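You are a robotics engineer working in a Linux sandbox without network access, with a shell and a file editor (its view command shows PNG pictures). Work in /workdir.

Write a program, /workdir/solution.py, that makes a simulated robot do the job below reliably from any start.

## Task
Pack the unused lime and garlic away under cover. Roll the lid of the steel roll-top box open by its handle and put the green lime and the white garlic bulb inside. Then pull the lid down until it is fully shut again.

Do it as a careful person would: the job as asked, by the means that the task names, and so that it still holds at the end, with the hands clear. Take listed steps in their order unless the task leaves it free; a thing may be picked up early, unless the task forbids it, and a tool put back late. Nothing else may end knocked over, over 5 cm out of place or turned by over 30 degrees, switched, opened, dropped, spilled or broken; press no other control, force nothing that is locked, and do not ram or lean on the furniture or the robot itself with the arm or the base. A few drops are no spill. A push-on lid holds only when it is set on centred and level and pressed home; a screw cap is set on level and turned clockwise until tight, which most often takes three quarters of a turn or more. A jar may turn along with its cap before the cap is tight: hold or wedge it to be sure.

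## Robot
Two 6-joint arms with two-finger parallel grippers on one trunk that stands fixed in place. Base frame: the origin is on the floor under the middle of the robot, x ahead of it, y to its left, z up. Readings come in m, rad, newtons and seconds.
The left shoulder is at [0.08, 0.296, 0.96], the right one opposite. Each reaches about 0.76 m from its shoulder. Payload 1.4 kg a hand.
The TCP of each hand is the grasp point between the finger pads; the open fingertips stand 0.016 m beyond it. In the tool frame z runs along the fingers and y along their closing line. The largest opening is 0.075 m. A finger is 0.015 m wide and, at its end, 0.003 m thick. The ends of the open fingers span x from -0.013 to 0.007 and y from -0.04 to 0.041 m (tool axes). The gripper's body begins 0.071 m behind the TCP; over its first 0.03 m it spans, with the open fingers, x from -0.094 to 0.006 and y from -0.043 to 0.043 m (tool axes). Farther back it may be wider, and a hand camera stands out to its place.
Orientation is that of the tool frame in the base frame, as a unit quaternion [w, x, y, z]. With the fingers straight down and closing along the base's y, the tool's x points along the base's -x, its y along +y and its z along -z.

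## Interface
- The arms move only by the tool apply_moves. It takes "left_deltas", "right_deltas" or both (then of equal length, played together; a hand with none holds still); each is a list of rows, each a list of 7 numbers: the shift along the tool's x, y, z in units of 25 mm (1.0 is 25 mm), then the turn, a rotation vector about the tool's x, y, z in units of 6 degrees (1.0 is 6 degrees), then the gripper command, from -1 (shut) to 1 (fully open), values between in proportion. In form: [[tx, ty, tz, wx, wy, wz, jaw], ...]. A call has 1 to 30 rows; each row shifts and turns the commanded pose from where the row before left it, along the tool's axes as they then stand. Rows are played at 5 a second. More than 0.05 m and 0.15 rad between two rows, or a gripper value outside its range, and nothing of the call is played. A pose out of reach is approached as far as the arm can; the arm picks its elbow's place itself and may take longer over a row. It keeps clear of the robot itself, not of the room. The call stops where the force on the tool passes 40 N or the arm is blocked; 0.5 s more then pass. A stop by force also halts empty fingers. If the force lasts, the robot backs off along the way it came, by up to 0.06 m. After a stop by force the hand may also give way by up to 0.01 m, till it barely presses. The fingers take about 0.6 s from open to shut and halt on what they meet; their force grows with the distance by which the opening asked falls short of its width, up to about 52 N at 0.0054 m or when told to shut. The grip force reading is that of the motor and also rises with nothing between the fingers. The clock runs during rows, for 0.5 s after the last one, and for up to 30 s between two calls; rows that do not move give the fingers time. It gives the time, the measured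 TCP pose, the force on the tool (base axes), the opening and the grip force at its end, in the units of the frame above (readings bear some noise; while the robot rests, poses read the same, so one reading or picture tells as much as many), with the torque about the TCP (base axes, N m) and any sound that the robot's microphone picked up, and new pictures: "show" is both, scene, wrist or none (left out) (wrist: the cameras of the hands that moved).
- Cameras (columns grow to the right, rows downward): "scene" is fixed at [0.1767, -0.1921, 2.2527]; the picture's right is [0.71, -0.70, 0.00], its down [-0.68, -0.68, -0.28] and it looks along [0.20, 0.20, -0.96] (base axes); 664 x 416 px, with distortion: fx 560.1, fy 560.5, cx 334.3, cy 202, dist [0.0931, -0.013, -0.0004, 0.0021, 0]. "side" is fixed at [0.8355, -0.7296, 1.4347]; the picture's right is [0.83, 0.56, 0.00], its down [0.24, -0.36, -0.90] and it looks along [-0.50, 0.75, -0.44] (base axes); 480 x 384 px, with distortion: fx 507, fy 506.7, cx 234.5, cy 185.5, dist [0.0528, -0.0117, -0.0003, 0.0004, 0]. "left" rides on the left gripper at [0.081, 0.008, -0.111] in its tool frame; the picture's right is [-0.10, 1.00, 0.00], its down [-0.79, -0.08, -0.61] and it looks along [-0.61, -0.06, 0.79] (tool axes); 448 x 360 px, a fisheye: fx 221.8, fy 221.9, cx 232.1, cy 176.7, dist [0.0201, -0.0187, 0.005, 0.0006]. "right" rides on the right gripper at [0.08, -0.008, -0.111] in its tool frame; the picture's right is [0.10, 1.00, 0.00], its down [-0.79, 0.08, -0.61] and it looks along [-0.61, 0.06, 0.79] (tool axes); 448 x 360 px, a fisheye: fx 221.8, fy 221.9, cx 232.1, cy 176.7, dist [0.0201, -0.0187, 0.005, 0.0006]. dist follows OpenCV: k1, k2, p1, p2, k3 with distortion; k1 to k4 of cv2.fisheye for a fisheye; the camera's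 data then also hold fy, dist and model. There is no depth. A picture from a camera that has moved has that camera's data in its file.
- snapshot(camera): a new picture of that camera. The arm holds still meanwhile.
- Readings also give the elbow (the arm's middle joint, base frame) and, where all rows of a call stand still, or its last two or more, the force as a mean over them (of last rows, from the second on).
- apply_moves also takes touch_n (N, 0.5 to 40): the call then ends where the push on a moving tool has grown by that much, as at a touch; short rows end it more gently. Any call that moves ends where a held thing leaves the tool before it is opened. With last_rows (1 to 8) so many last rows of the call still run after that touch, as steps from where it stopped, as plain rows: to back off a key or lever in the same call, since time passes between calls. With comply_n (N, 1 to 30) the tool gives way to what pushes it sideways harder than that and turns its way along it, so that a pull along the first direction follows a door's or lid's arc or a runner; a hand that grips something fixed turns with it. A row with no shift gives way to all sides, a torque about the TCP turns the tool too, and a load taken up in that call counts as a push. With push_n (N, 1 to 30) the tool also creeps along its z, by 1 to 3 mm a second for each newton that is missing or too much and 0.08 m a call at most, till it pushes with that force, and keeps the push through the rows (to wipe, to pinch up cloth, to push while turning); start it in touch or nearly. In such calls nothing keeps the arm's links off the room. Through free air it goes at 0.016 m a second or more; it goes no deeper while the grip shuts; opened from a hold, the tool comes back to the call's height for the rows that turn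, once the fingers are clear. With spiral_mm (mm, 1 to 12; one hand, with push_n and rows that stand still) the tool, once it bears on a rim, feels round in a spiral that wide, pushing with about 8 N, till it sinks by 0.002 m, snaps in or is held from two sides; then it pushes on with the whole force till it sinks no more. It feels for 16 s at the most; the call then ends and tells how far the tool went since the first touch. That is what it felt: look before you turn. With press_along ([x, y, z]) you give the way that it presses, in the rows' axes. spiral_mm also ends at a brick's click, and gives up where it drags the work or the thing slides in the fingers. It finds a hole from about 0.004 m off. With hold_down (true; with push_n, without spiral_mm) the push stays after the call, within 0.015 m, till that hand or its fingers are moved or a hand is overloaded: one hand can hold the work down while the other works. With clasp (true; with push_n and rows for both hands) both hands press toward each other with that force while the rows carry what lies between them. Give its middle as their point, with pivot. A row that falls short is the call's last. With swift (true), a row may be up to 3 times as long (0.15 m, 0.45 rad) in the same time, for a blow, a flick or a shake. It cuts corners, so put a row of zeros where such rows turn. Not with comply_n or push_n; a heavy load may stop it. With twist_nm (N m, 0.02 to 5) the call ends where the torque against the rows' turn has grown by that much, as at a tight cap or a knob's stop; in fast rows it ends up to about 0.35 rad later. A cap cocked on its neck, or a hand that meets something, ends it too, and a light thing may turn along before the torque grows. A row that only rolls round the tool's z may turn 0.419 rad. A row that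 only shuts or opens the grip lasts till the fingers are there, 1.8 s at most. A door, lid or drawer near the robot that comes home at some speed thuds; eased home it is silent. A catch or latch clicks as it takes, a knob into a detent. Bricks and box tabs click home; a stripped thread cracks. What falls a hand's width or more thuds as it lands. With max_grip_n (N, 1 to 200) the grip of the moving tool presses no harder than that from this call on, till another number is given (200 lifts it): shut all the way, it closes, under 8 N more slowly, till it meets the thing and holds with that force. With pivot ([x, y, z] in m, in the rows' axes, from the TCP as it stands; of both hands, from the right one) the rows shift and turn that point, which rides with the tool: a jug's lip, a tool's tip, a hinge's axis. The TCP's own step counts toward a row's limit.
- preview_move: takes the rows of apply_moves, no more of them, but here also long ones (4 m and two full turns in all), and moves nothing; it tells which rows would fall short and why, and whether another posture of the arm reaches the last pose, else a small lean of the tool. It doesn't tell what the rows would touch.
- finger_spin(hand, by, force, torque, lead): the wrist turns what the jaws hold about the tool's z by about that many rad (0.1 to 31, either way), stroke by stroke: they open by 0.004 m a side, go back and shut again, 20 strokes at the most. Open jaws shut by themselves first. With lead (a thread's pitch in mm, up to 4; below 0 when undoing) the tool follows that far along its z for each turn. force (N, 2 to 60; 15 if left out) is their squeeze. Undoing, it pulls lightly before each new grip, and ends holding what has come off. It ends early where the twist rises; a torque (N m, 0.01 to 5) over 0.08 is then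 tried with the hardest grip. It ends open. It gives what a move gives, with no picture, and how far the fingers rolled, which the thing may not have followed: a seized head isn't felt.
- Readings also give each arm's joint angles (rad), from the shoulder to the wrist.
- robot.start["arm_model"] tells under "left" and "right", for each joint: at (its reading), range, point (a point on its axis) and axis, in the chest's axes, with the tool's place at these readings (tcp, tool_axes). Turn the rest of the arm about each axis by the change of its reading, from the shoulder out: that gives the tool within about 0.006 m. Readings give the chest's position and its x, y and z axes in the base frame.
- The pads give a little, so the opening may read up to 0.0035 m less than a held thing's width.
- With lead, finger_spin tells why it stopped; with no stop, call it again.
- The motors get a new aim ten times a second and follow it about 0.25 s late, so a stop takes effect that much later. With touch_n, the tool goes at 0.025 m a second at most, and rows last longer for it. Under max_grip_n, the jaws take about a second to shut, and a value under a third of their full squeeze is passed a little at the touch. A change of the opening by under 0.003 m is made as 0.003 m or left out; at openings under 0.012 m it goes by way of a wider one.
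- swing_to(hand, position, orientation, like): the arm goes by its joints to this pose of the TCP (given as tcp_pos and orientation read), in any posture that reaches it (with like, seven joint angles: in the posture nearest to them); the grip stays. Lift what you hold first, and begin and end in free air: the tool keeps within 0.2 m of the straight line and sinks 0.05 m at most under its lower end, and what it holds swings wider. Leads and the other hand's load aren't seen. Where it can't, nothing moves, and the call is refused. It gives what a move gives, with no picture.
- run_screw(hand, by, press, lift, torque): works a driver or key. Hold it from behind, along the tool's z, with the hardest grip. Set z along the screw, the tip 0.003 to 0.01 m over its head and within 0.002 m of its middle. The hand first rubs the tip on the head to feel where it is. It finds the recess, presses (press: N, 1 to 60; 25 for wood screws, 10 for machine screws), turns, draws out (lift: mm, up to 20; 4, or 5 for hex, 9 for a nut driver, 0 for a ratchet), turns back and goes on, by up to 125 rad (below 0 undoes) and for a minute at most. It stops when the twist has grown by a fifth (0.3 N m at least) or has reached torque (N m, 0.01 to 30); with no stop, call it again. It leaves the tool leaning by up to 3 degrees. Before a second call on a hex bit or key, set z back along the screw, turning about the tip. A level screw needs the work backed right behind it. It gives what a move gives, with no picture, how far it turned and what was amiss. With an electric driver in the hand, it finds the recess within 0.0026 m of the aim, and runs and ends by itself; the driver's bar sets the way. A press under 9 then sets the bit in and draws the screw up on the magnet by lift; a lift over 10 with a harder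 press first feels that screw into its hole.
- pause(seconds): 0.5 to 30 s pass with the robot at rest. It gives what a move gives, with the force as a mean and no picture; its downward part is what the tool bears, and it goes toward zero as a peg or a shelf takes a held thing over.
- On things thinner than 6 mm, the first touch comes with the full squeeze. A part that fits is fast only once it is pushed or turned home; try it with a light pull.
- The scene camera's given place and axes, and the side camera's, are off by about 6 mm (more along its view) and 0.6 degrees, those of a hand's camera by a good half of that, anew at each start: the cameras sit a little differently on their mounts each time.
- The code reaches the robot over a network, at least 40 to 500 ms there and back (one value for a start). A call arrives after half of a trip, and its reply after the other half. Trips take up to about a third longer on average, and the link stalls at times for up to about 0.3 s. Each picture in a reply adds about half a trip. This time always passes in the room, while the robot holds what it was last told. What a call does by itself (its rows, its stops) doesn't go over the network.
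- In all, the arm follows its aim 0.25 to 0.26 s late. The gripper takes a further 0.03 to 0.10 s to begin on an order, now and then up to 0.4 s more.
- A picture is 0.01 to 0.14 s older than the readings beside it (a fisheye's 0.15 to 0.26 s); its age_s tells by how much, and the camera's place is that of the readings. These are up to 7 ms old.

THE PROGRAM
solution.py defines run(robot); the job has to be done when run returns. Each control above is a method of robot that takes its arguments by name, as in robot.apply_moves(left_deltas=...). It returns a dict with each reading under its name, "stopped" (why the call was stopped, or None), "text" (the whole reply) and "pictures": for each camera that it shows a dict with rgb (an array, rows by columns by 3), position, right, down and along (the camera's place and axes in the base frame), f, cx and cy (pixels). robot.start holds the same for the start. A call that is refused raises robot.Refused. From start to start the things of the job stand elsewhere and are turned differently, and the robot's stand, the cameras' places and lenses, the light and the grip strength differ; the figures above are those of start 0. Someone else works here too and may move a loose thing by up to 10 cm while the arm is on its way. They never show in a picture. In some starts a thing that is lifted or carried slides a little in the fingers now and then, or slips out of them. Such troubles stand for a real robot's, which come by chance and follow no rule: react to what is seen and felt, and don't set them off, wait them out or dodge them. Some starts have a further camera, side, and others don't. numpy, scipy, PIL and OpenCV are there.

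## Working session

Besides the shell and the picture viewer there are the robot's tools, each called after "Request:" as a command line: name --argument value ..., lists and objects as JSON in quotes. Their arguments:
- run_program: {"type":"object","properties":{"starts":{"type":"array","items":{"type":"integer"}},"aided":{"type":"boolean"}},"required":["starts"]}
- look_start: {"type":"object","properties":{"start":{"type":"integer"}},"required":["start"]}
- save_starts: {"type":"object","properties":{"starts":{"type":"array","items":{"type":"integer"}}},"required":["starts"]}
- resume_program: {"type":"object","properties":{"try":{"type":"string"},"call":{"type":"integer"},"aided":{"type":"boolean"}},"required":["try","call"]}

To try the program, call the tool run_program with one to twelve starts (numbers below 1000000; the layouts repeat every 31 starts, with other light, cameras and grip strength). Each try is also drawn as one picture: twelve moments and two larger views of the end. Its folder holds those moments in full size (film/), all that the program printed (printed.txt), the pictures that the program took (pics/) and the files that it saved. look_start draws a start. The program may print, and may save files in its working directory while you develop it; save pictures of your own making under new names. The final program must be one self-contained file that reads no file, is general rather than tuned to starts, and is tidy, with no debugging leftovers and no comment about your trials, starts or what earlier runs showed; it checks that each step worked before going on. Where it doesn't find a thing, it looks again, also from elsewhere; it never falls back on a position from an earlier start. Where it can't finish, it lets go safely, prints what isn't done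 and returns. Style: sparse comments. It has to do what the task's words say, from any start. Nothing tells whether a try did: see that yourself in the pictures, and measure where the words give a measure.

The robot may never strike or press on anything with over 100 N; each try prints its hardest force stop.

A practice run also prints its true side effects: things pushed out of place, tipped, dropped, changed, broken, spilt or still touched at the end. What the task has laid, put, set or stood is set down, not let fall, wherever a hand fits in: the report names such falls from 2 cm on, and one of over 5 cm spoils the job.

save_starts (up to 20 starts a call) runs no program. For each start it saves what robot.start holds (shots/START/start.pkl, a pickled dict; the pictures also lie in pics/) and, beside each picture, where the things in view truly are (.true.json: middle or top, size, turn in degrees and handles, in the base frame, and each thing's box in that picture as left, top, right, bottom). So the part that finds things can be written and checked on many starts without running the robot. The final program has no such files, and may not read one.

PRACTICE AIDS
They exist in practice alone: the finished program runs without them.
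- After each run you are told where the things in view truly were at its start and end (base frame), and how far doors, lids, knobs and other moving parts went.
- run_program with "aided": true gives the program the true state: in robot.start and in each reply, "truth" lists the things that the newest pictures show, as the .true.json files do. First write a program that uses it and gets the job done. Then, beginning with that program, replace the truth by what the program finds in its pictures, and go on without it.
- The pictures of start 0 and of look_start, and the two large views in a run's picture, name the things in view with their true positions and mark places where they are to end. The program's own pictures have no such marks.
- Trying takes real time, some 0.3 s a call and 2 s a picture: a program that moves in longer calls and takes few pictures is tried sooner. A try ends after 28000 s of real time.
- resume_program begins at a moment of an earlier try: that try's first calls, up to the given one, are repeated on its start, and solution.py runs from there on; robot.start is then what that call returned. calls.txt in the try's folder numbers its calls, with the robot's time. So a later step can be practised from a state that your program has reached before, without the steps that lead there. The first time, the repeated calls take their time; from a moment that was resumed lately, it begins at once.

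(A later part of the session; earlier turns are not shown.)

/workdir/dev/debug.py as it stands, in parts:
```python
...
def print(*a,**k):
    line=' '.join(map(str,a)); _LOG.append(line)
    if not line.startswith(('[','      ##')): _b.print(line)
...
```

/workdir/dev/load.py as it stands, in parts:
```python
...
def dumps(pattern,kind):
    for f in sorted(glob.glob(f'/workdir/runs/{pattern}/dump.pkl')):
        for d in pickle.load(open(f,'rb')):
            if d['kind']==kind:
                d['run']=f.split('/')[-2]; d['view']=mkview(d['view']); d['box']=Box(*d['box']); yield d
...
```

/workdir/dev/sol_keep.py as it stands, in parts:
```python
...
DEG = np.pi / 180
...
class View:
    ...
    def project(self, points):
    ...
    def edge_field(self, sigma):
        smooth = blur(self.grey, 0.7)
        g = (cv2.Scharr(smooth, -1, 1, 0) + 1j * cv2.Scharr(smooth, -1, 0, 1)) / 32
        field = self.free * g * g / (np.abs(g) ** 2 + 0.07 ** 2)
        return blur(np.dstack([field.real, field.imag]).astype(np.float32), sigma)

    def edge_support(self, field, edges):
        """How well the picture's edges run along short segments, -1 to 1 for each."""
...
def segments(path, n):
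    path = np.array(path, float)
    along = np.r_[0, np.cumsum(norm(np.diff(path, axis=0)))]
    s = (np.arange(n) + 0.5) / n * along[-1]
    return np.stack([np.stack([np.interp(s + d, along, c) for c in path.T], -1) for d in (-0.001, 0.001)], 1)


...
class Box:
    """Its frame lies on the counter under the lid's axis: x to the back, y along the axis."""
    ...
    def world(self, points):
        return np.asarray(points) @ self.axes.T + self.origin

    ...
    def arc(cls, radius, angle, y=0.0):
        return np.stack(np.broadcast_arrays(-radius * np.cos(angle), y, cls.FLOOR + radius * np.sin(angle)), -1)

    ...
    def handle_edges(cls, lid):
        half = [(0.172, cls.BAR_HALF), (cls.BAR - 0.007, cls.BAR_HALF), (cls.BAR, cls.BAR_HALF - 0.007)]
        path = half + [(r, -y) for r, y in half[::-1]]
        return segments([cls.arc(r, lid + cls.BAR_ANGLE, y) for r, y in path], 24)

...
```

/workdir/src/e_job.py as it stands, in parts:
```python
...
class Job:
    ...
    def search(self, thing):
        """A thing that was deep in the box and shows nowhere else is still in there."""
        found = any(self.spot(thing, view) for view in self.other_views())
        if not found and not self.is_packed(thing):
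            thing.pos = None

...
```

```bash
cd /workdir; for s in 54 100 101 102; do echo == $s; grep -E "FAULT|lid_support|take_handle|grip w|##" runs/019_start$s/log.txt | sed -E 's/\[ ?-?[0-9.]+ +[-0-9. ]+\] TRUE/ TRUE/; s/piv.*//' | cut -c1-130; done | head -230
```

```text
== 54
[13 30s]   grip w 0.0078 force 45.3 at [471, 45, 964]
[13 30s]   take_handle left lid -0.0 err [6, -29, -6] TRUE lid -0.0 
[22 48s]   grip w 0.0000 force 31.9 at [475, 44, 1045]
[ FAULT bar lost at 20.1, belief off by 6 TRUE lid 19.5 
[27]   lid_support scene expected 26.1 (-0.02) best 18.0 (0.30)  TRUE lid 19.5 
[30]   lid_support wrist expected 18.0 (0.22) best 19.0 (0.24)  TRUE lid 19.5 
[33]   lid_support wrist expected 18.0 (0.22) best 18.0 (0.22)  TRUE lid 19.5 
[36 80s]   grip w 0.0081 force 29.6 at [498, 44, 1022]
[36 80s]   take_handle left lid 17.4 err [6, -29, -6] TRUE lid 18.2 
[46 98s]   grip w 0.0000 force 31.8 at [538, 42, 1103]
[ FAULT bar lost at 44.3, belief off by 4 TRUE lid 44.6 
[52]   lid_support scene expected 48.3 (0.07) best 46.0 (0.33)  TRUE lid 44.6 
[55]   lid_support wrist expected 46.0 (0.11) best 45.0 (0.14)  TRUE lid 44.6 
[57]   lid_support wrist expected 46.0 (0.11) best 44.0 (0.19)  TRUE lid 44.6 
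[61 130s]   grip w 0.0081 force 29.3 at [568, 42, 1090]
[61 130s]   take_handle left lid 45.3 err [6, -29, -6] TRUE lid 45.5 
[73 147s]   grip w 0.0000 force 30.6 at [581, 41, 1115]
[ FAULT bar lost at 57.4, belief off by -6 TRUE lid 57.2 
[78]   lid_support scene expected 51.4 (0.00) best 56.0 (0.20)  TRUE lid 57.2 
[81]   lid_support wrist expected 56.0 (0.06) best 58.0 (0.20)  TRUE lid 57.2 
[84]   lid_support wrist expected 56.0 (0.16) best 58.0 (0.29)  TRUE lid 57.2 
[87 177s]   grip w 0.0081 force 29.0 at [598, 44, 1114]
[87 177s]   take_handle left lid 57.0 err [6, -29, -6] TRUE lid 56.8 
[103 196s]   grip w 0.0000 force 10.2 at [605, 42, 1121]
[ FAULT bar lost at 66.1, belief off by -6 TRUE lid 65.7 
[108]   lid_support scene expected 60.1 (0.00) best 65.0 (0.33)  TRUE lid 65.7 
[111]   lid_support wrist expected 65.0 (0.18) best 65.0 (0.18)  TRUE lid 65.7 
[114]   lid_support wrist expected 65.0 (0.28) best 65.0 (0.28)  TRUE lid 65.7 
[117 226s]   grip w 0.0078 force 29.5 at [629, 43, 1122]
[117 226s]   take_handle left lid 65.6 err [6, -29, -6] TRUE lid 65.8 
[131 243s]   grip w 0.0000 force 31.7 at [626, 40, 1120]
[ FAULT bar lost at 71.8, belief off by 6 TRUE lid 70.3 
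[136]   lid_support scene expected 77.8 (0.04) best 69.0 (0.23)  TRUE lid 70.3 
[139]   lid_support wrist expected 69.0 (0.16) best 70.0 (0.16)  TRUE lid 70.3 
[142]   lid_support wrist expected 69.0 (0.18) best 71.0 (0.24)  TRUE lid 70.3 
[145 273s]   grip w 0.0078 force 28.9 at [647, 43, 1125]
[145 273s]   take_handle left lid 70.0 err [6, -29, -6] TRUE lid 70.5 
[157 288s]   grip w 0.0000 force 35.2 at [634, 40, 1122]
[ FAULT bar lost at 73.0, belief off by 6 TRUE lid 72.7 
[162]   lid_support scene expected 79.0 (0.01) best 72.0 (0.25)  TRUE lid 72.7 
[171 319s]   grip w 0.0437 force 13.1 at [377, 174, 930]
[210 397s]   grip w 0.0537 force 14.0 at [426, -61, 934]
[229]   lid_support wrist expected 72.0 (0.16) best 71.0 (0.17)  TRUE lid 72.8 
[232]   lid_support wrist expected 72.0 (0.13) best 74.0 (0.16)  TRUE lid 72.8 
[235 448s]   grip w 0.0078 force 45.8 at [659, 42, 1122]
[235 448s]   take_handle left lid 71.0 err [6, -29, -6] TRUE lid 72.9 
      ## call 239 ['stopped in row 6 (left hand): the held thing left the tool; the commanded pose is now the measured one']
[244]   lid_support wrist expected 50.5 (-0.00) best 57.0 (0.19)  TRUE lid 56.1 
[246]   lid_support scene expected 57.0 (0.33) best 55.0 (0.36)  TRUE lid 56.1 
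[249]   lid_support wrist expected 57.0 (0.15) best 43.0 (0.16)  TRUE lid 56.1 
[252]   lid_support wrist expected 57.0 (0.25) best 57.0 (0.25)  TRUE lid 56.1 
[256 488s]   grip w 0.0081 force 30.0 at [603, 47, 1116]
[256 488s]   take_handle left lid 56.3 err [6, -29, -6] TRUE lid 56.4 
[262 500s]   grip w 0.0000 force 7.1 at [553, 46, 1109]
[ FAULT bar lost at 46.8, belief off by 4 TRUE lid 47.3 
[267]   lid_support wrist expected 50.8 (0.05) best 47.0 (0.15)  TRUE lid 47.3 
[269]   lid_support scene expected 47.0 (0.25) best 49.0 (0.31)  TRUE lid 47.3 
[272]   lid_support wrist expected 49.0 (0.10) best 48.0 (0.13)  TRUE lid 47.3 
[275]   lid_support wrist expected 49.0 (0.14) best 48.0 (0.16)  TRUE lid 47.3 
[278 532s]   grip w 0.0081 force 29.2 at [582, 43, 1096]
[278 532s]   take_handle left lid 48.3 err [6, -29, -6] TRUE lid 47.6 
[286 547s]   grip w 0.0000 force 29.4 at [505, 45, 1055]
[ FAULT bar lost at 24.7, belief off by 6 TRUE lid 25.3 
[291]   lid_support wrist expected 30.7 (0.02) best 26.0 (0.19)  TRUE lid 25.3 
[293]   lid_support scene expected 26.0 (0.28) best 22.0 (0.40)  TRUE lid 25.3 
[296]   lid_support wrist expected 22.0 (0.08) best 25.0 (0.26)  TRUE lid 25.3 
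[298]   lid_support wrist expected 25.0 (0.23) best 25.0 (0.23)  TRUE lid 25.3 
[304 581s]   grip w 0.0081 force 29.2 at [518, 47, 1043]
[304 581s]   take_handle left lid 24.3 err [6, -29, -6] TRUE lid 25.1 
[318]   lid_support wrist expected -1.2 (0.24) best 0.0 (0.24)  TRUE lid -0.0 
[320]   lid_support scene expected -1.2 (0.33) best 4.0 (0.40)  TRUE lid -0.0 
== 100
[14 32s]   grip w 0.0078 force 30.5 at [476, -90, 960]
[14 32s]   take_handle right lid -0.0 err [-2, -2, 5] TRUE lid -0.0 
      ## call 19 ['heard: thud']
[20 45s]   grip w 0.0000 force 38.8 at [458, -90, 996]
[ FAULT bar lost at 4.7, belief off by 6 TRUE lid -0.0 
[25]   lid_support scene expected 10.7 (0.21) best 7.0 (0.35)  TRUE lid -0.0 
[28]   lid_support wrist expected 7.0 (-0.00) best 0.0 (0.14)  TRUE lid -0.0 
[31]   lid_support wrist expected 0.0 (0.18) best 0.0 (0.18)  TRUE lid -0.0 
[35 80s]   grip w 0.0078 force 30.4 at [474, -90, 961]
[35 80s]   take_handle right lid 0.1 err [-2, -2, 5] TRUE lid 0.1 
[45 101s]   grip w 0.0000 force 0.2 at [498, -90, 1064]
[ FAULT bar lost at 27.4, belief off by 4 TRUE lid 26.6 
[50]   lid_support scene expected 31.4 (0.25) best 30.0 (0.32)  TRUE lid 26.6 
[53]   lid_support wrist expected 30.0 (0.15) best 35.0 (0.22)  TRUE lid 26.6 
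[56]   lid_support wrist expected 30.0 (0.03) best 27.0 (0.22)  TRUE lid 26.6 
[59 133s]   grip w 0.0081 force 30.0 at [513, -91, 1049]
[59 133s]   take_handle right lid 27.5 err [-2, -2, 5] TRUE lid 26.8 
[68 152s]   grip w 0.0000 force 0.0 at [558, -94, 1117]
[ FAULT bar lost at 51.3, belief off by -6 TRUE lid 50.4 
[73]   lid_support scene expected 45.3 (-0.05) best 51.0 (0.32)  TRUE lid 50.4 
[76]   lid_support wrist expected 51.0 (0.12) best 39.0 (0.26)  TRUE lid 50.4 
[78]   lid_support wrist expected 40.0 (0.09) best 38.0 (0.38)  TRUE lid 50.4 
[83 186s]   grip w 0.0000 force 9.3 at [546, -89, 1075]
[88]   lid_support scene expected 38.0 (-0.06) best 51.0 (0.35)  TRUE lid 50.4 
[91]   lid_support wrist expected 51.0 (0.16) best 39.0 (0.26)  TRUE lid 50.4 
[93]   lid_support wrist expected 51.0 (0.20) best 50.0 (0.22)  TRUE lid 50.4 
[97 218s]   grip w 0.0074 force 36.4 at [583, -92, 1099]
[97 218s]   take_handle right lid 51.3 err [-2, -2, 5] TRUE lid 51.0 
[113 241s]   grip w 0.0004 force 0.0 at [602, -96, 1129]
[ FAULT bar lost at 64.0, belief off by -6 TRUE lid 62.6 
[118]   lid_support scene expected 58.0 (0.04) best 64.0 (0.28)  TRUE lid 62.6 
[121]   lid_support wrist expected 64.0 (0.16) best 63.0 (0.16)  TRUE lid 62.6 
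[124]   lid_support wrist expected 64.0 (0.28) best 63.0 (0.29)  TRUE lid 62.6 
[127 273s]   grip w 0.0074 force 41.9 at [626, -90, 1116]
[127 273s]   take_handle right lid 63.7 err [-2, -2, 5] TRUE lid 62.8 
[139]   lid_support scene expected 63.8 (0.31) best 64.0 (0.31)  TRUE lid 62.9 
[148 314s]   grip w 0.0551 force 13.2 at [395, -203, 931]
[173 368s]   grip w 0.0448 force 12.2 at [409, 189, 930]
[199 428s]   grip w 0.0078 force 29.9 at [629, -92, 1119]
[199 428s]   take_handle right lid 63.4 err [-2, -2, 5] TRUE lid 63.5 
[206 442s]   grip w 0.0000 force 39.0 at [563, -87, 1117]
[ FAULT bar lost at 51.0, belief off by 6 TRUE lid 51.8 
[211]   lid_support wrist expected 57.0 (-0.03) best 39.0 (0.31)  TRUE lid 51.8 
[213]   lid_support scene expected 52.0 (0.24) best 53.0 (0.28)  TRUE lid 51.8 
[216]   lid_support wrist expected 52.0 (0.16) best 40.0 (0.31)  TRUE lid 51.8 
[219]   lid_support wrist expected 52.0 (0.25) best 51.0 (0.27)  TRUE lid 51.8 
[223 478s]   grip w 0.0078 force 30.1 at [589, -90, 1103]
[223 478s]   take_handle right lid 52.1 err [-2, -2, 5] TRUE lid 52.1 
[231 495s]   grip w 0.0000 force 0.0 at [510, -89, 1074]
[ FAULT bar lost at 30.5, belief off by 6 TRUE lid 30.9 
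[236]   lid_support wrist expected 36.5 (0.09) best 30.0 (0.32)  TRUE lid 30.9 
[238]   lid_support scene expected 30.0 (0.19) best 33.0 (0.31)  TRUE lid 30.9 
[241]   lid_support wrist expected 33.0 (0.19) best 31.0 (0.24)  TRUE lid 30.9 
[244]   lid_support wrist expected 33.0 (0.14) best 30.0 (0.25)  TRUE lid 30.9 
[250 534s]   grip w 0.0078 force 30.1 at [527, -87, 1055]
[250 534s]   take_handle right lid 29.9 err [-2, -2, 5] TRUE lid 29.9 
[265]   lid_support wrist expected -0.7 (0.20) best 0.0 (0.20)  TRUE lid -0.0 
[267]   lid_support scene expected -0.7 (0.24) best 8.0 (0.35)  TRUE lid -0.0 
== 101
[13 29s]   grip w 0.0078 force 38.6 at [472, -106, 964]
[13 29s]   take_handle right lid -0.0 err [-4, -19, 0] TRUE lid -0.0 
[20 43s]   grip w 0.0000 force 0.1 at [461, -109, 1015]
[ FAULT bar lost at 10.8, belief off by 6 TRUE lid 10.2 
[25]   lid_support scene expected 16.8 (-0.04) best 12.0 (0.37)  TRUE lid 10.2 
[28]   lid_support wrist expected 12.0 (0.12) best 29.0 (0.13)  TRUE lid 10.2 
[31]   lid_support wrist expected 12.0 (0.12) best 10.0 (0.17)  TRUE lid 10.2 
[35 74s]   grip w 0.0078 force 39.6 at [483, -106, 1002]
[35 74s]   take_handle right lid 10.9 err [-4, -19, 0] TRUE lid 11.0 
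[45 92s]   grip w 0.0000 force 0.1 at [529, -105, 1102]
[ FAULT bar lost at 41.5, belief off by 4 TRUE lid 42.2 
[51]   lid_support scene expected 45.5 (0.03) best 37.0 (0.30)  TRUE lid 42.2 
[54]   lid_support wrist expected 37.0 (0.07) best 42.0 (0.33)  TRUE lid 42.2 
[58]   lid_support wrist expected 42.0 (0.25) best 41.0 (0.26)  TRUE lid 42.2 
[62 124s]   grip w 0.0078 force 39.3 at [556, -106, 1085]
[62 124s]   take_handle right lid 41.2 err [-4, -19, 0] TRUE lid 42.2 
[74]   lid_support scene expected 58.9 (-0.03) best 60.0 (0.28)  TRUE lid 58.7 
[86 165s]   grip w 0.0537 force 12.5 at [396, -195, 930]
[110 211s]   grip w 0.0556 force 9.7 at [451, 190, 929]
[136 265s]   grip w 0.0082 force 30.5 at [603, -104, 1116]
[136 265s]   take_handle right lid 58.5 err [-4, -19, 0] TRUE lid 59.4 
[142 277s]   grip w 0.0000 force 39.5 at [576, -105, 1116]
[ FAULT bar lost at 54.3, belief off by -6 TRUE lid 55.3 
[147]   lid_support wrist expected 48.3 (-0.00) best 56.0 (0.22)  TRUE lid 55.7 
[149]   lid_support scene expected 56.0 (0.08) best 57.0 (0.33)  TRUE lid 55.7 
[152]   lid_support wrist expected 56.0 (0.12) best 43.0 (0.33)  TRUE lid 55.7 
[155]   lid_support wrist expected 56.0 (0.25) best 55.0 (0.26)  TRUE lid 55.7 
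[158 307s]   grip w 0.0082 force 31.2 at [594, -104, 1111]
[158 307s]   take_handle right lid 55.5 err [-4, -19, 0] TRUE lid 56.1 
[168 326s]   grip w 0.0000 force 39.4 at [492, -106, 1052]
[ FAULT bar lost at 24.4, belief off by -6 TRUE lid 23.4 
[173]   lid_support wrist expected 18.4 (0.05) best 32.0 (0.25)  TRUE lid 23.4 
[175]   lid_support scene expected 25.0 (0.23) best 20.0 (0.35)  TRUE lid 23.4 
[178]   lid_support wrist expected 20.0 (0.06) best 23.0 (0.24)  TRUE lid 23.4 
[182]   lid_support wrist expected 23.0 (0.24) best 23.0 (0.24)  TRUE lid 23.4 
[185 358s]   grip w 0.0082 force 30.4 at [508, -106, 1040]
[185 358s]   take_handle right lid 22.9 err [-4, -19, 0] TRUE lid 23.6 
[198]   lid_support wrist expected -1.2 (0.21) best 0.0 (0.21)  TRUE lid -0.0 
[200]   lid_support scene expected -1.2 (0.31) best 4.0 (0.39)  TRUE lid -0.0 
== 102
[15 37s]   grip w 0.0079 force 29.2 at [486, -78, 963]
[15 37s]   take_handle right lid -0.0 err [23, -2, -11] TRUE lid -0.0 
[24 57s]   grip w 0.0000 force 29.9 at [496, -78, 1048]
[ FAULT bar lost at 21.4, belief off by 6 TRUE lid 20.8 
[29]   lid_support scene expected 27.4 (0.04) best 18.0 (0.33)  TRUE lid 20.8 
[32]   lid_support wrist expected 18.0 (0.09) best 30.0 (0.23)  TRUE lid 20.8 
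[34]   lid_support wrist expected 30.0 (0.10) best 31.0 (0.20)  TRUE lid 20.8 
[37 91s]   grip w 0.0000 force 9.7 at [539, -75, 1056]
[42]   lid_support scene expected 30.0 (-0.01) best 18.0 (0.33)  TRUE lid 20.8 
[45]   lid_support wrist expected 18.0 (0.08) best 30.0 (0.22)  TRUE lid 20.8 
[48]   lid_support wrist expected 30.0 (0.02) best 47.0 (0.19)  TRUE lid 20.8 
[53 129s]   grip w 0.0000 force 11.3 at [538, -76, 1054]
[58]   lid_support scene expected 30.0 (0.00) best 18.0 (0.33)  TRUE lid 20.8 
[61]   lid_support wrist expected 18.0 (0.07) best 30.0 (0.23)  TRUE lid 20.8 
[63]   lid_support wrist expected 30.0 (0.07) best 47.0 (0.19)  TRUE lid 20.8 
[67 165s]   grip w 0.0000 force 10.4 at [537, -78, 1056]
[72]   lid_support scene expected 30.0 (0.00) best 18.0 (0.33)  TRUE lid 20.8 
[75]   lid_support wrist expected 18.0 (0.07) best 30.0 (0.25)  TRUE lid 20.8 
[77]   lid_support wrist expected 30.0 (0.06) best 47.0 (0.18)  TRUE lid 20.8 
[81 201s]   grip w 0.0000 force 11.6 at [544, -75, 1049]
[86]   lid_support scene expected 30.0 (-0.00) best 22.0 (0.33)  TRUE lid 20.7 
[89]   lid_support wrist expected 22.0 (0.15) best 31.0 (0.26)  TRUE lid 20.7 
[92]   lid_support wrist expected 31.0 (0.13) best 47.0 (0.18)  TRUE lid 20.7 
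[95 236s]   grip w 0.0000 force 10.6 at [537, -77, 1066]
[100]   lid_support scene expected 31.0 (-0.04) best 22.0 (0.33)  TRUE lid 20.7 
[103]   lid_support wrist expected 22.0 (0.20) best 31.0 (0.26)  TRUE lid 20.7 
[105]   lid_support wrist expected 31.0 (0.12) best 22.0 (0.17)  TRUE lid 20.7 
[110 273s]   grip w 0.0000 force 0.6 at [550, -76, 1049]
[115]   lid_support scene expected 31.0 (-0.04) best 22.0 (0.32)  TRUE lid 20.7 
```

```bash
cd /workdir; sed -n '/^\[235 /,/^\[244\]/p' runs/019_start54/log.txt | cut -c1-170; python - <<'EOF'
import re,numpy as np
for s in (54,100,101,102):
    err=None; out=[]
    for l in open(f'runs/019_start{s}/log.txt'):
        m=re.search(r'locate \w+ (\w+) n .* err (\[.*?\])',l)
        if m: err=np.array(eval(m[2])) if m[1]=='True' else None
        m=re.search(r'take_handle (\w+) lid (\S+) err (\[.*?\])',l)
        if m and err is not None:
            d=err-np.array(eval(m[3])); out.append('%s: %.0f/%.0f'%(m[2],(d[0]-d[2])*.707,(d[0]+d[2])*.707)); err=None
    print(s,out)
EOF
cat dev/load.py dev/t12.py
```

```text
[235 448s]   grip w 0.0078 force 45.8 at [659, 42, 1122]
[235 448s]   take_handle left lid 71.0 err [6, -29, -6] TRUE lid 72.9 piv [0.681, 0.043] yaw -1.7
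[236 450s]   roll to 65.0 f 2.0 -> 66.7 w 0.0078 F [6.7, -1.1, 0.8] T [-0.07, -0.12, -0.15]
[237 452s]   roll to 60.7 f 2.3 -> 62.1 w 0.0078 F [4.4, -0.3, -0.1] T [-0.03, -0.18, -0.04]
[238 454s]   roll to 56.1 f 2.5 -> 57.9 w 0.0076 F [7.8, -3.8, 3.0] T [0.07, -0.25, -0.04]
      ## call 239 ['stopped in row 6 (left hand): the held thing left the tool; the commanded pose is now the measured one']
[239 456s]   roll to 51.9 f 2.9 -> 50.5 w 0.0000 F [0.4, 0.7, 1.0] T [0.0, -0.02, -0.01]
[243]   find_box [679.3  27.5] yaw -2.0 dz 0 score 0.47 TRUE lid 56.1 piv [0.681, 0.043] yaw -1.7
[244 462s]   locate left True n [244, 227, 222] err [3, -28, -1] rot [ 5.2 -0.7 -2.3]
[244]   lid_support wrist expected 50.5 (-0.00) best 57.0 (0.19) [-0.02 -0.02 -0.02 -0.03 -0.03 -0.03 -0.02 -0.02 -0.01  0.01  0.02  0.03  0.03] TRUE lid 56.1 piv [0.681,
54 ['-0.0: -1/1', '17.4: -1/1', '45.3: -4/2', '57.0: -6/3', '65.6: -7/3', '70.0: -6/3', '56.3: -7/4', '48.3: -6/3', '24.3: -1/1']
100 ['-0.0: 3/-1', '0.1: 1/-1', '27.5: 1/-2', '51.3: 0/-3', '63.7: 1/-1', '63.4: 3/-8', '52.1: 1/-2', '29.9: 1/-2']
101 ['-0.0: 0/3', '10.9: 0/1', '41.2: 0/3', '58.5: -8/4', '55.5: 1/1', '22.9: 2/2']
102 ['-0.0: -1/1']
import glob,pickle,json,time,sys
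for f in sorted(glob.glob('/workdir/src/[a-e]_*.py')): exec(open(f).read())
np.set_printoptions(precision=4, suppress=True, linewidth=200)
def loadpic(f):
    p=json.load(open(f[:-4]+'.json'))
    p['rgb']=cv2.imread(f)[...,::-1].copy(); return p
def tr(s):
    T={}
    for f in glob.glob(f'/workdir/shots/{s}/pics/*.true.json'):
        for t in json.load(open(f))['things']: T[t['name']]=t
    return T
def shot(s): return pickle.load(open(f'/workdir/shots/{s}/start.pkl','rb'))
def mkview(d):
    v=View.__new__(View); v.__dict__.update(d); v.rgb=v.rgb.astype(np.float32); v.free=v.free.astype(np.float32); v.grey=np.log(v.rgb.mean(2)+12); return v
def dumps(pattern,kind):
    for f in sorted(glob.glob(f'/workdir/runs/{pattern}/dump.pkl')):
        for d in pickle.load(open(f,'rb')):
            if d['kind']==kind:
                d['run']=f.split('/')[-2]; d['view']=mkview(d['view']); d['box']=Box(*d['box']); yield d
def mkthing(n): return Thing("lime",(0.0285,0.024,0.023),green,0.42) if n=='lime' else Thing("garlic",(0.028,0.028,0.019),white,0.6)
exec(open('dev/load.py').read())
f=sorted(glob.glob('runs/014_start54/pics/*scene.png'))
sc=View(loadpic(f[1])); pose,s=find_box(sc); print(f[1],pose,s); sc.origin[2]-=pose[3]
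box=Box(pose); C=Counter(sc.without(box.solids()))
ims=[]
for run,lid,p,q in (('016',0,[0.4632, 0.0731, 0.969],[0.29, 0.623, 0.682, 0.252]),('015',48,[0.561, 0.0748, 1.1054],[0.317, 0.609, 0.67, 0.283])):
    w=View(loadpic(sorted(glob.glob(f'runs/{run}_start54/pics/*left.png'))[-1]))
    p=np.array(p); R=Rotation.from_quat(np.roll(q,-1)).as_matrix()
    err=(np.array([0.006,-0.029,-0.004]),rot(np.radians([4.9,-0.4,-3.3])))
    w=w.corrected(p,err); p,R=plus((p,R),err)
    print('before: bar in tool',(box.bar(lid*DEG,0)-p)@R)
    ch=C.register(w.without(box.solids()),p,(0.02,0.08)); print(ch and (ch[0],np.degrees(rotvec(ch[1]))))
    if ch: w=w.corrected(p,ch); p,R=plus((p,R),ch)
    print('tcp local',box.local(p),'bar in tool',(box.bar(lid*DEG,0)-p)@R)
    im=cv2.resize(w.rgb.astype(np.uint8)[...,::-1],None,fx=2.2,fy=2.2,interpolation=cv2.INTER_CUBIC)
    for e in np.vstack([box.world(Box.handle_edges(lid*DEG)),box.world(Box.body_edges())]):
        u=(w.project(e).mean(0)+0.5)*2.2; cv2.circle(im,tuple(u.astype(int)),2,(0,255,0),-1)
    for z in (0.016,0,-0.016,-0.032):
        u=(w.project(p+R@np.array([0.005,0,z]))+0.5)*2.2; cv2.circle(im,tuple(u.astype(int)),3,(0,0,255),-1)
    ims.append(im)
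cv2.imwrite('/tmp/m.png',np.hstack(ims))
```

```bash
cd /workdir; cat > dev/t14.py <<'EOF'
exec(open('dev/load.py').read())
ims=[]
for run,n,false in (('019_start102',32,30),('019_start102',34,47),('019_start100',76,39),('019_start100',28,7),('019_start101',173,32),('019_start54',111,55)):
    d=next(d for d in dumps(run,'lid') if d['n']==n); w=d['view']; box=d['box']
    im=cv2.resize(w.rgb.astype(np.uint8)[...,::-1],None,fx=1.4,fy=1.4,interpolation=cv2.INTER_CUBIC)
    for a,c in ((d['T']['now'],(0,255,0)),(false,(0,0,255))):
        for e in box.world(Box.handle_edges(a*DEG)):
            u=(w.project(e).mean(0)+0.5)*1.4; cv2.circle(im,tuple(u.astype(int)),1,c,-1)
    ims.append(im)
cv2.imwrite('/tmp/m.png',np.vstack([np.hstack(ims[:3]),np.hstack(ims[3:])]))
EOF
python dev/t14.py
```

```text
(no output)
```

View /tmp/m.png

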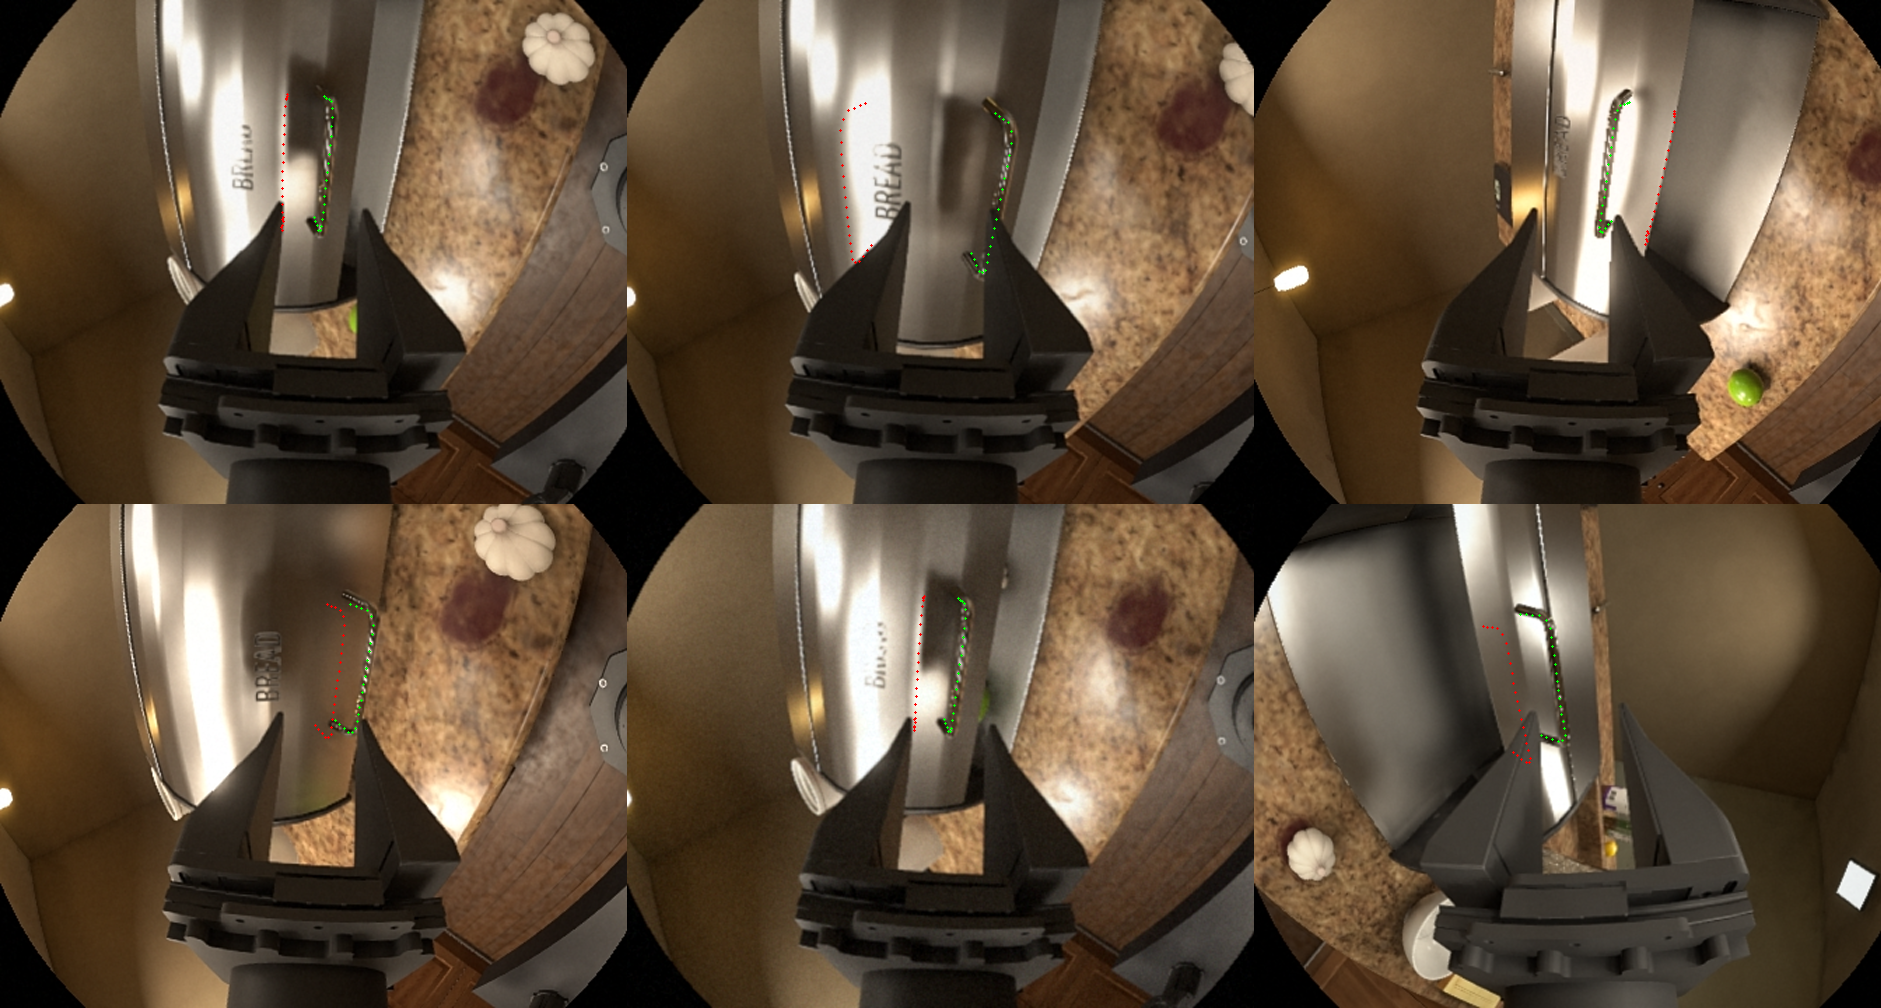

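```bash
cd /workdir; cat > dev/t15.py <<'EOF'
exec(open('dev/load.py').read())
A=np.arange(0,79)*DEG
def parts(v,box):
    edges=box.world(np.array([Box.handle_edges(a) for a in A]))
    rim=box.world(np.array([segments([Box.arc(0.171,a,y) for y in (-0.17,0.17)],24) for a in A]))
    out={}
    for sg in ((2.0,4.0) if v.fisheye else (0.8,)):
        f=v.edge_field(sg); s=v.edge_support(f,edges); posts=np.r_[:5,-5:0]
        out['h%g'%sg]=0.5*s.mean(1)+0.5*s[:,posts].mean(1); out['r%g'%sg]=v.edge_support(f,rim).mean(1)
    return out
D=[]
for d in dumps('0*','lid'):
    true=d['T']['now'] if d['T'] else None
    if true is None:
        if d['run'] in('014_start54',) or d['run']<'010': continue
        true=max(d['box'].lid/DEG,0)
    D.append((d['run'],d['n'],d['view'].fisheye,true,parts(d['view'],d['box'])))
pickle.dump(D,open('/tmp/lid.pkl','wb')); print(len(D))
EOF
python dev/t15.py; cat > dev/t16.py <<'EOF'
import pickle,numpy as np
D=pickle.load(open('/tmp/lid.pkl','rb'))
def ev(fish,f,name):
    e=[];m=[]
    for run,n,w,true,p in D:
        if w!=fish: continue
        s=f(p); e.append(s.argmax()-true); off=np.abs(np.arange(79)-true); m.append(s[off<=2.5].max()-s[off>5].max())
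    e=np.array(e);m=np.array(m)
    print(name,len(e),'bad',(abs(e)>3.5).sum(),np.sort(e[abs(e)>3.5]).round(),'rms %.2f'%np.sqrt((e[abs(e)<=3.5]**2).mean()),'margin',np.percentile(m,[0,5,25,50]).round(2))
ev(True,lambda p:p['h4'],'w h4'); ev(True,lambda p:p['r4'],'w r4');ev(True,lambda p:p['r2'],'w r2')
for k in (0.25,0.5,1):
    ev(True,lambda p:p['h4']+k*p['r4'],'w h4+%g r4'%k); ev(True,lambda p:p['h4']+k*p['r2'],'w h4+%g r2'%k)
ev(False,lambda p:p['h0.8'],'s h');ev(False,lambda p:p['r0.8'],'s r')
for k in (0.25,0.5,1): ev(False,lambda p:p['h0.8']+k*p['r0.8'],'s h+%g r'%k)
EOF
python dev/t16.py
```

```text
189
w h4 94 bad 31 [-13. -13. -13. -12. -12. -11. -11.   8.   9.   9.   9.   9.   9.  10.
  10.  10.  19.  20.  20.  20.  20.  20.  20.  20.  20.  21.  21.  26.
  26.  26.  26.] rms 0.62 margin [-0.21 -0.1  -0.02  0.04]
w r4 94 bad 53 [-61. -55. -46. -45. -45. -43. -41. -41. -36. -29. -29. -29. -25. -24.
 -24. -23. -22. -22. -22. -19. -19. -19. -19. -19. -19. -19. -19. -18.
 -18. -18. -18. -18.  11.  12.  20.  21.  21.  21.  21.  21.  21.  22.
  22.  22.  23.  23.  24.  24.  45.  55.  55.  66.  76.] rms 0.55 margin [-0.22 -0.19 -0.11 -0.03]
w r2 94 bad 49 [-60. -55. -49. -49. -46. -45. -43. -43. -42. -41. -40. -40. -35. -29.
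 -29. -28. -24. -24. -24. -22. -22. -22. -22. -22. -19. -19. -18. -18.
 -18. -18. -18. -18.  11.  21.  21.  22.  22.  22.  22.  22.  23.  23.
  24.  55.  55.  57.  57.  66.  76.] rms 0.55 margin [-0.29 -0.25 -0.11 -0.  ]
w h4+0.25 r4 94 bad 20 [-13. -13. -13. -12. -12. -11. -11.   9.   9.   9.   9.   9.   9.  10.
  10.  10.  20.  26.  26.  26.] rms 0.61 margin [-0.13 -0.09  0.03  0.09]
w h4+0.25 r2 94 bad 14 [-13. -13. -12. -12. -11. -11.   9.   9.  10.  10.  10.  26.  26.  26.] rms 0.60 margin [-0.12 -0.06  0.05  0.11]
w h4+0.5 r4 94 bad 17 [-13. -13. -13. -12. -12. -12. -11. -11.  -8.   9.   9.   9.  10.  10.
  10.  10.  26.] rms 0.59 margin [-0.14 -0.06  0.07  0.14]
w h4+0.5 r2 94 bad 7 [-13. -13.  -8.   9.  10.  10.  11.] rms 0.58 margin [-0.1  -0.01  0.1   0.17]
w h4+1 r4 94 bad 10 [-18. -14. -13. -13. -13.  -8.   9.  10.  10.  10.] rms 0.59 margin [-0.16 -0.06  0.1   0.19]
w h4+1 r2 94 bad 3 [-22.  -8.  11.] rms 0.55 margin [-0.09  0.01  0.11  0.22]
s h 95 bad 22 [-50. -11. -11.  -9.  -5.   4.   4.   4.   4.   4.   4.   4.   4.   7.
   8.  12.  15.  54.  55.  73.  75.  78.] rms 1.76 margin [-0.2  -0.09  0.05  0.14]
s r 95 bad 75 [-65. -61. -60. -59. -59. -59. -58. -58. -58. -58. -58. -58. -57. -57.
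 -57. -56. -56. -56. -56. -56. -55. -55. -54. -48. -47. -47. -46. -43.
 -39. -30. -25. -12.  22.  23.  23.  23.  23.  23.  23.  24.  24.  33.
  33.  33.  33.  33.  33.  33.  33.  35.  44.  44.  45.  46.  47.  47.
  47.  48.  48.  48.  48.  48.  48.  48.  48.  55.  55.  55.  55.  56.
  56.  56.  57.  57.  67.] rms 1.37 margin [-0.6  -0.43 -0.22 -0.15]
s h+0.25 r 95 bad 19 [-11.  -9.  -5.   4.   4.   4.   4.   4.   4.   4.   4.   7.   7.  12.
  14.  24.  54.  55.  78.] rms 1.72 margin [-0.14 -0.07  0.07  0.14]
s h+0.5 r 95 bad 15 [ 4.  4.  4.  4.  4.  4.  7.  7. 12. 12. 14. 24. 54. 57. 78.] rms 1.65 margin [-0.2  -0.05  0.06  0.16]
s h+1 r 95 bad 31 [-56. -54. -46.   4.   4.   4.   4.   4.   7.   7.   9.  12.  23.  32.
  32.  32.  32.  33.  35.  43.  46.  46.  46.  55.  56.  56.  56.  56.
  57.  57.  78.] rms 1.44 margin [-0.36 -0.17 -0.01  0.13]
```

```bash
cd /workdir; sed -i 's/(2.0,4.0) if v.fisheye/(2.0,2.5,3.0,4.0) if v.fisheye/' dev/t15.py; python dev/t15.py; cat > dev/t17.py <<'EOF'
import pickle,numpy as np
D=pickle.load(open('/tmp/lid.pkl','rb')); A=np.arange(79)
G=[]
for d in D:
    if G and G[-1][-1][0]==d[0] and abs(G[-1][-1][3]-d[3])<0.6 and d[1]-G[-1][-1][1]<6: G[-1].append(d)
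    else: G.append([d])
for sg in (2,2.5,3,4):
  for kw,ks in ((0.5,0.5),(0.7,0.7),(1,0.4)):
    res={}
    for g in G:
        for off in (-6,6):
            s=0.12*np.exp(-((A-g[0][3]-off)/15)**2); kinds=''
            for run,n,w,true,p in g:
                s=s+(p['h%g'%sg]+kw*p['r%g'%sg] if w else p['h0.8']+ks*p['r0.8']); kinds+='w' if w else 's'
                o=np.abs(A-true); res.setdefault(kinds[:3],[]).append((s.argmax()-true,s[o<=2.5].max()-s[o>5].max()))
    print(sg,kw,ks,' | '.join('%s n%d bad %d max %.0f m %.2f'%(k,len(v),sum(abs(e)>3 for e,m in v),max(abs(e) for e,m in v),min(m for e,m in v)) for k,v in sorted(res.items())))
EOF
python dev/t17.py
```

```text
189
2 0.5 0.5 s n106 bad 5 max 12 m -0.13 | sw n36 bad 0 max 2 m 0.12 | sww n36 bad 0 max 2 m 0.39 | w n86 bad 2 max 9 m -0.13 | ws n84 bad 0 max 3 m 0.15 | wsw n28 bad 0 max 1 m 0.37 | ww n2 bad 0 max 2 m 0.28
2 0.7 0.7 s n106 bad 6 max 14 m -0.13 | sw n36 bad 0 max 2 m 0.15 | sww n36 bad 0 max 2 m 0.39 | w n86 bad 2 max 9 m -0.12 | ws n84 bad 0 max 3 m 0.18 | wsw n28 bad 0 max 1 m 0.60 | ww n2 bad 0 max 2 m 0.34
2 1 0.4 s n106 bad 7 max 12 m -0.13 | sw n36 bad 0 max 2 m 0.19 | sww n36 bad 0 max 1 m 0.31 | w n86 bad 2 max 9 m -0.08 | ws n84 bad 0 max 3 m 0.32 | wsw n28 bad 0 max 1 m 0.37 | ww n2 bad 0 max 2 m 0.43
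2.5 0.5 0.5 s n106 bad 5 max 12 m -0.13 | sw n36 bad 0 max 2 m 0.11 | sww n36 bad 0 max 2 m 0.38 | w n86 bad 2 max 9 m -0.13 | ws n84 bad 0 max 3 m 0.15 | wsw n28 bad 0 max 1 m 0.39 | ww n2 bad 0 max 2 m 0.26
2.5 0.7 0.7 s n106 bad 6 max 14 m -0.13 | sw n36 bad 0 max 2 m 0.14 | sww n36 bad 0 max 2 m 0.43 | w n86 bad 2 max 9 m -0.12 | ws n84 bad 0 max 3 m 0.17 | wsw n28 bad 0 max 1 m 0.59 | ww n2 bad 0 max 2 m 0.31
2.5 1 0.4 s n106 bad 7 max 12 m -0.13 | sw n36 bad 0 max 2 m 0.17 | sww n36 bad 0 max 1 m 0.34 | w n86 bad 2 max 9 m -0.10 | ws n84 bad 0 max 2 m 0.31 | wsw n28 bad 0 max 1 m 0.41 | ww n2 bad 0 max 2 m 0.39
3 0.5 0.5 s n106 bad 5 max 12 m -0.13 | sw n36 bad 0 max 2 m 0.10 | sww n36 bad 0 max 2 m 0.38 | w n86 bad 2 max 9 m -0.13 | ws n84 bad 0 max 3 m 0.14 | wsw n28 bad 0 max 1 m 0.41 | ww n2 bad 0 max 2 m 0.24
3 0.7 0.7 s n106 bad 6 max 14 m -0.13 | sw n36 bad 0 max 2 m 0.12 | sww n36 bad 0 max 2 m 0.45 | w n86 bad 2 max 9 m -0.12 | ws n84 bad 0 max 3 m 0.16 | wsw n28 bad 0 max 1 m 0.58 | ww n2 bad 0 max 2 m 0.28
3 1 0.4 s n106 bad 7 max 12 m -0.13 | sw n36 bad 0 max 2 m 0.16 | sww n36 bad 0 max 1 m 0.36 | w n86 bad 2 max 9 m -0.10 | ws n84 bad 0 max 2 m 0.29 | wsw n28 bad 0 max 1 m 0.43 | ww n2 bad 0 max 2 m 0.34
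4 0.5 0.5 s n106 bad 5 max 12 m -0.13 | sw n36 bad 0 max 2 m 0.07 | sww n36 bad 0 max 2 m 0.40 | w n86 bad 2 max 9 m -0.11 | ws n84 bad 0 max 3 m 0.11 | wsw n28 bad 0 max 1 m 0.45 | ww n2 bad 0 max 2 m 0.19
4 0.7 0.7 s n106 bad 6 max 14 m -0.13 | sw n36 bad 0 max 2 m 0.09 | sww n36 bad 0 max 2 m 0.45 | w n86 bad 2 max 9 m -0.10 | ws n84 bad 0 max 3 m 0.13 | wsw n28 bad 0 max 1 m 0.56 | ww n2 bad 0 max 2 m 0.22
4 1 0.4 s n106 bad 7 max 12 m -0.13 | sw n36 bad 0 max 2 m 0.12 | sww n36 bad 0 max 1 m 0.39 | w n86 bad 2 max 9 m -0.10 | ws n84 bad 0 max 3 m 0.26 | wsw n28 bad 0 max 1 m 0.41 | ww n2 bad 0 max 2 m 0.27
```

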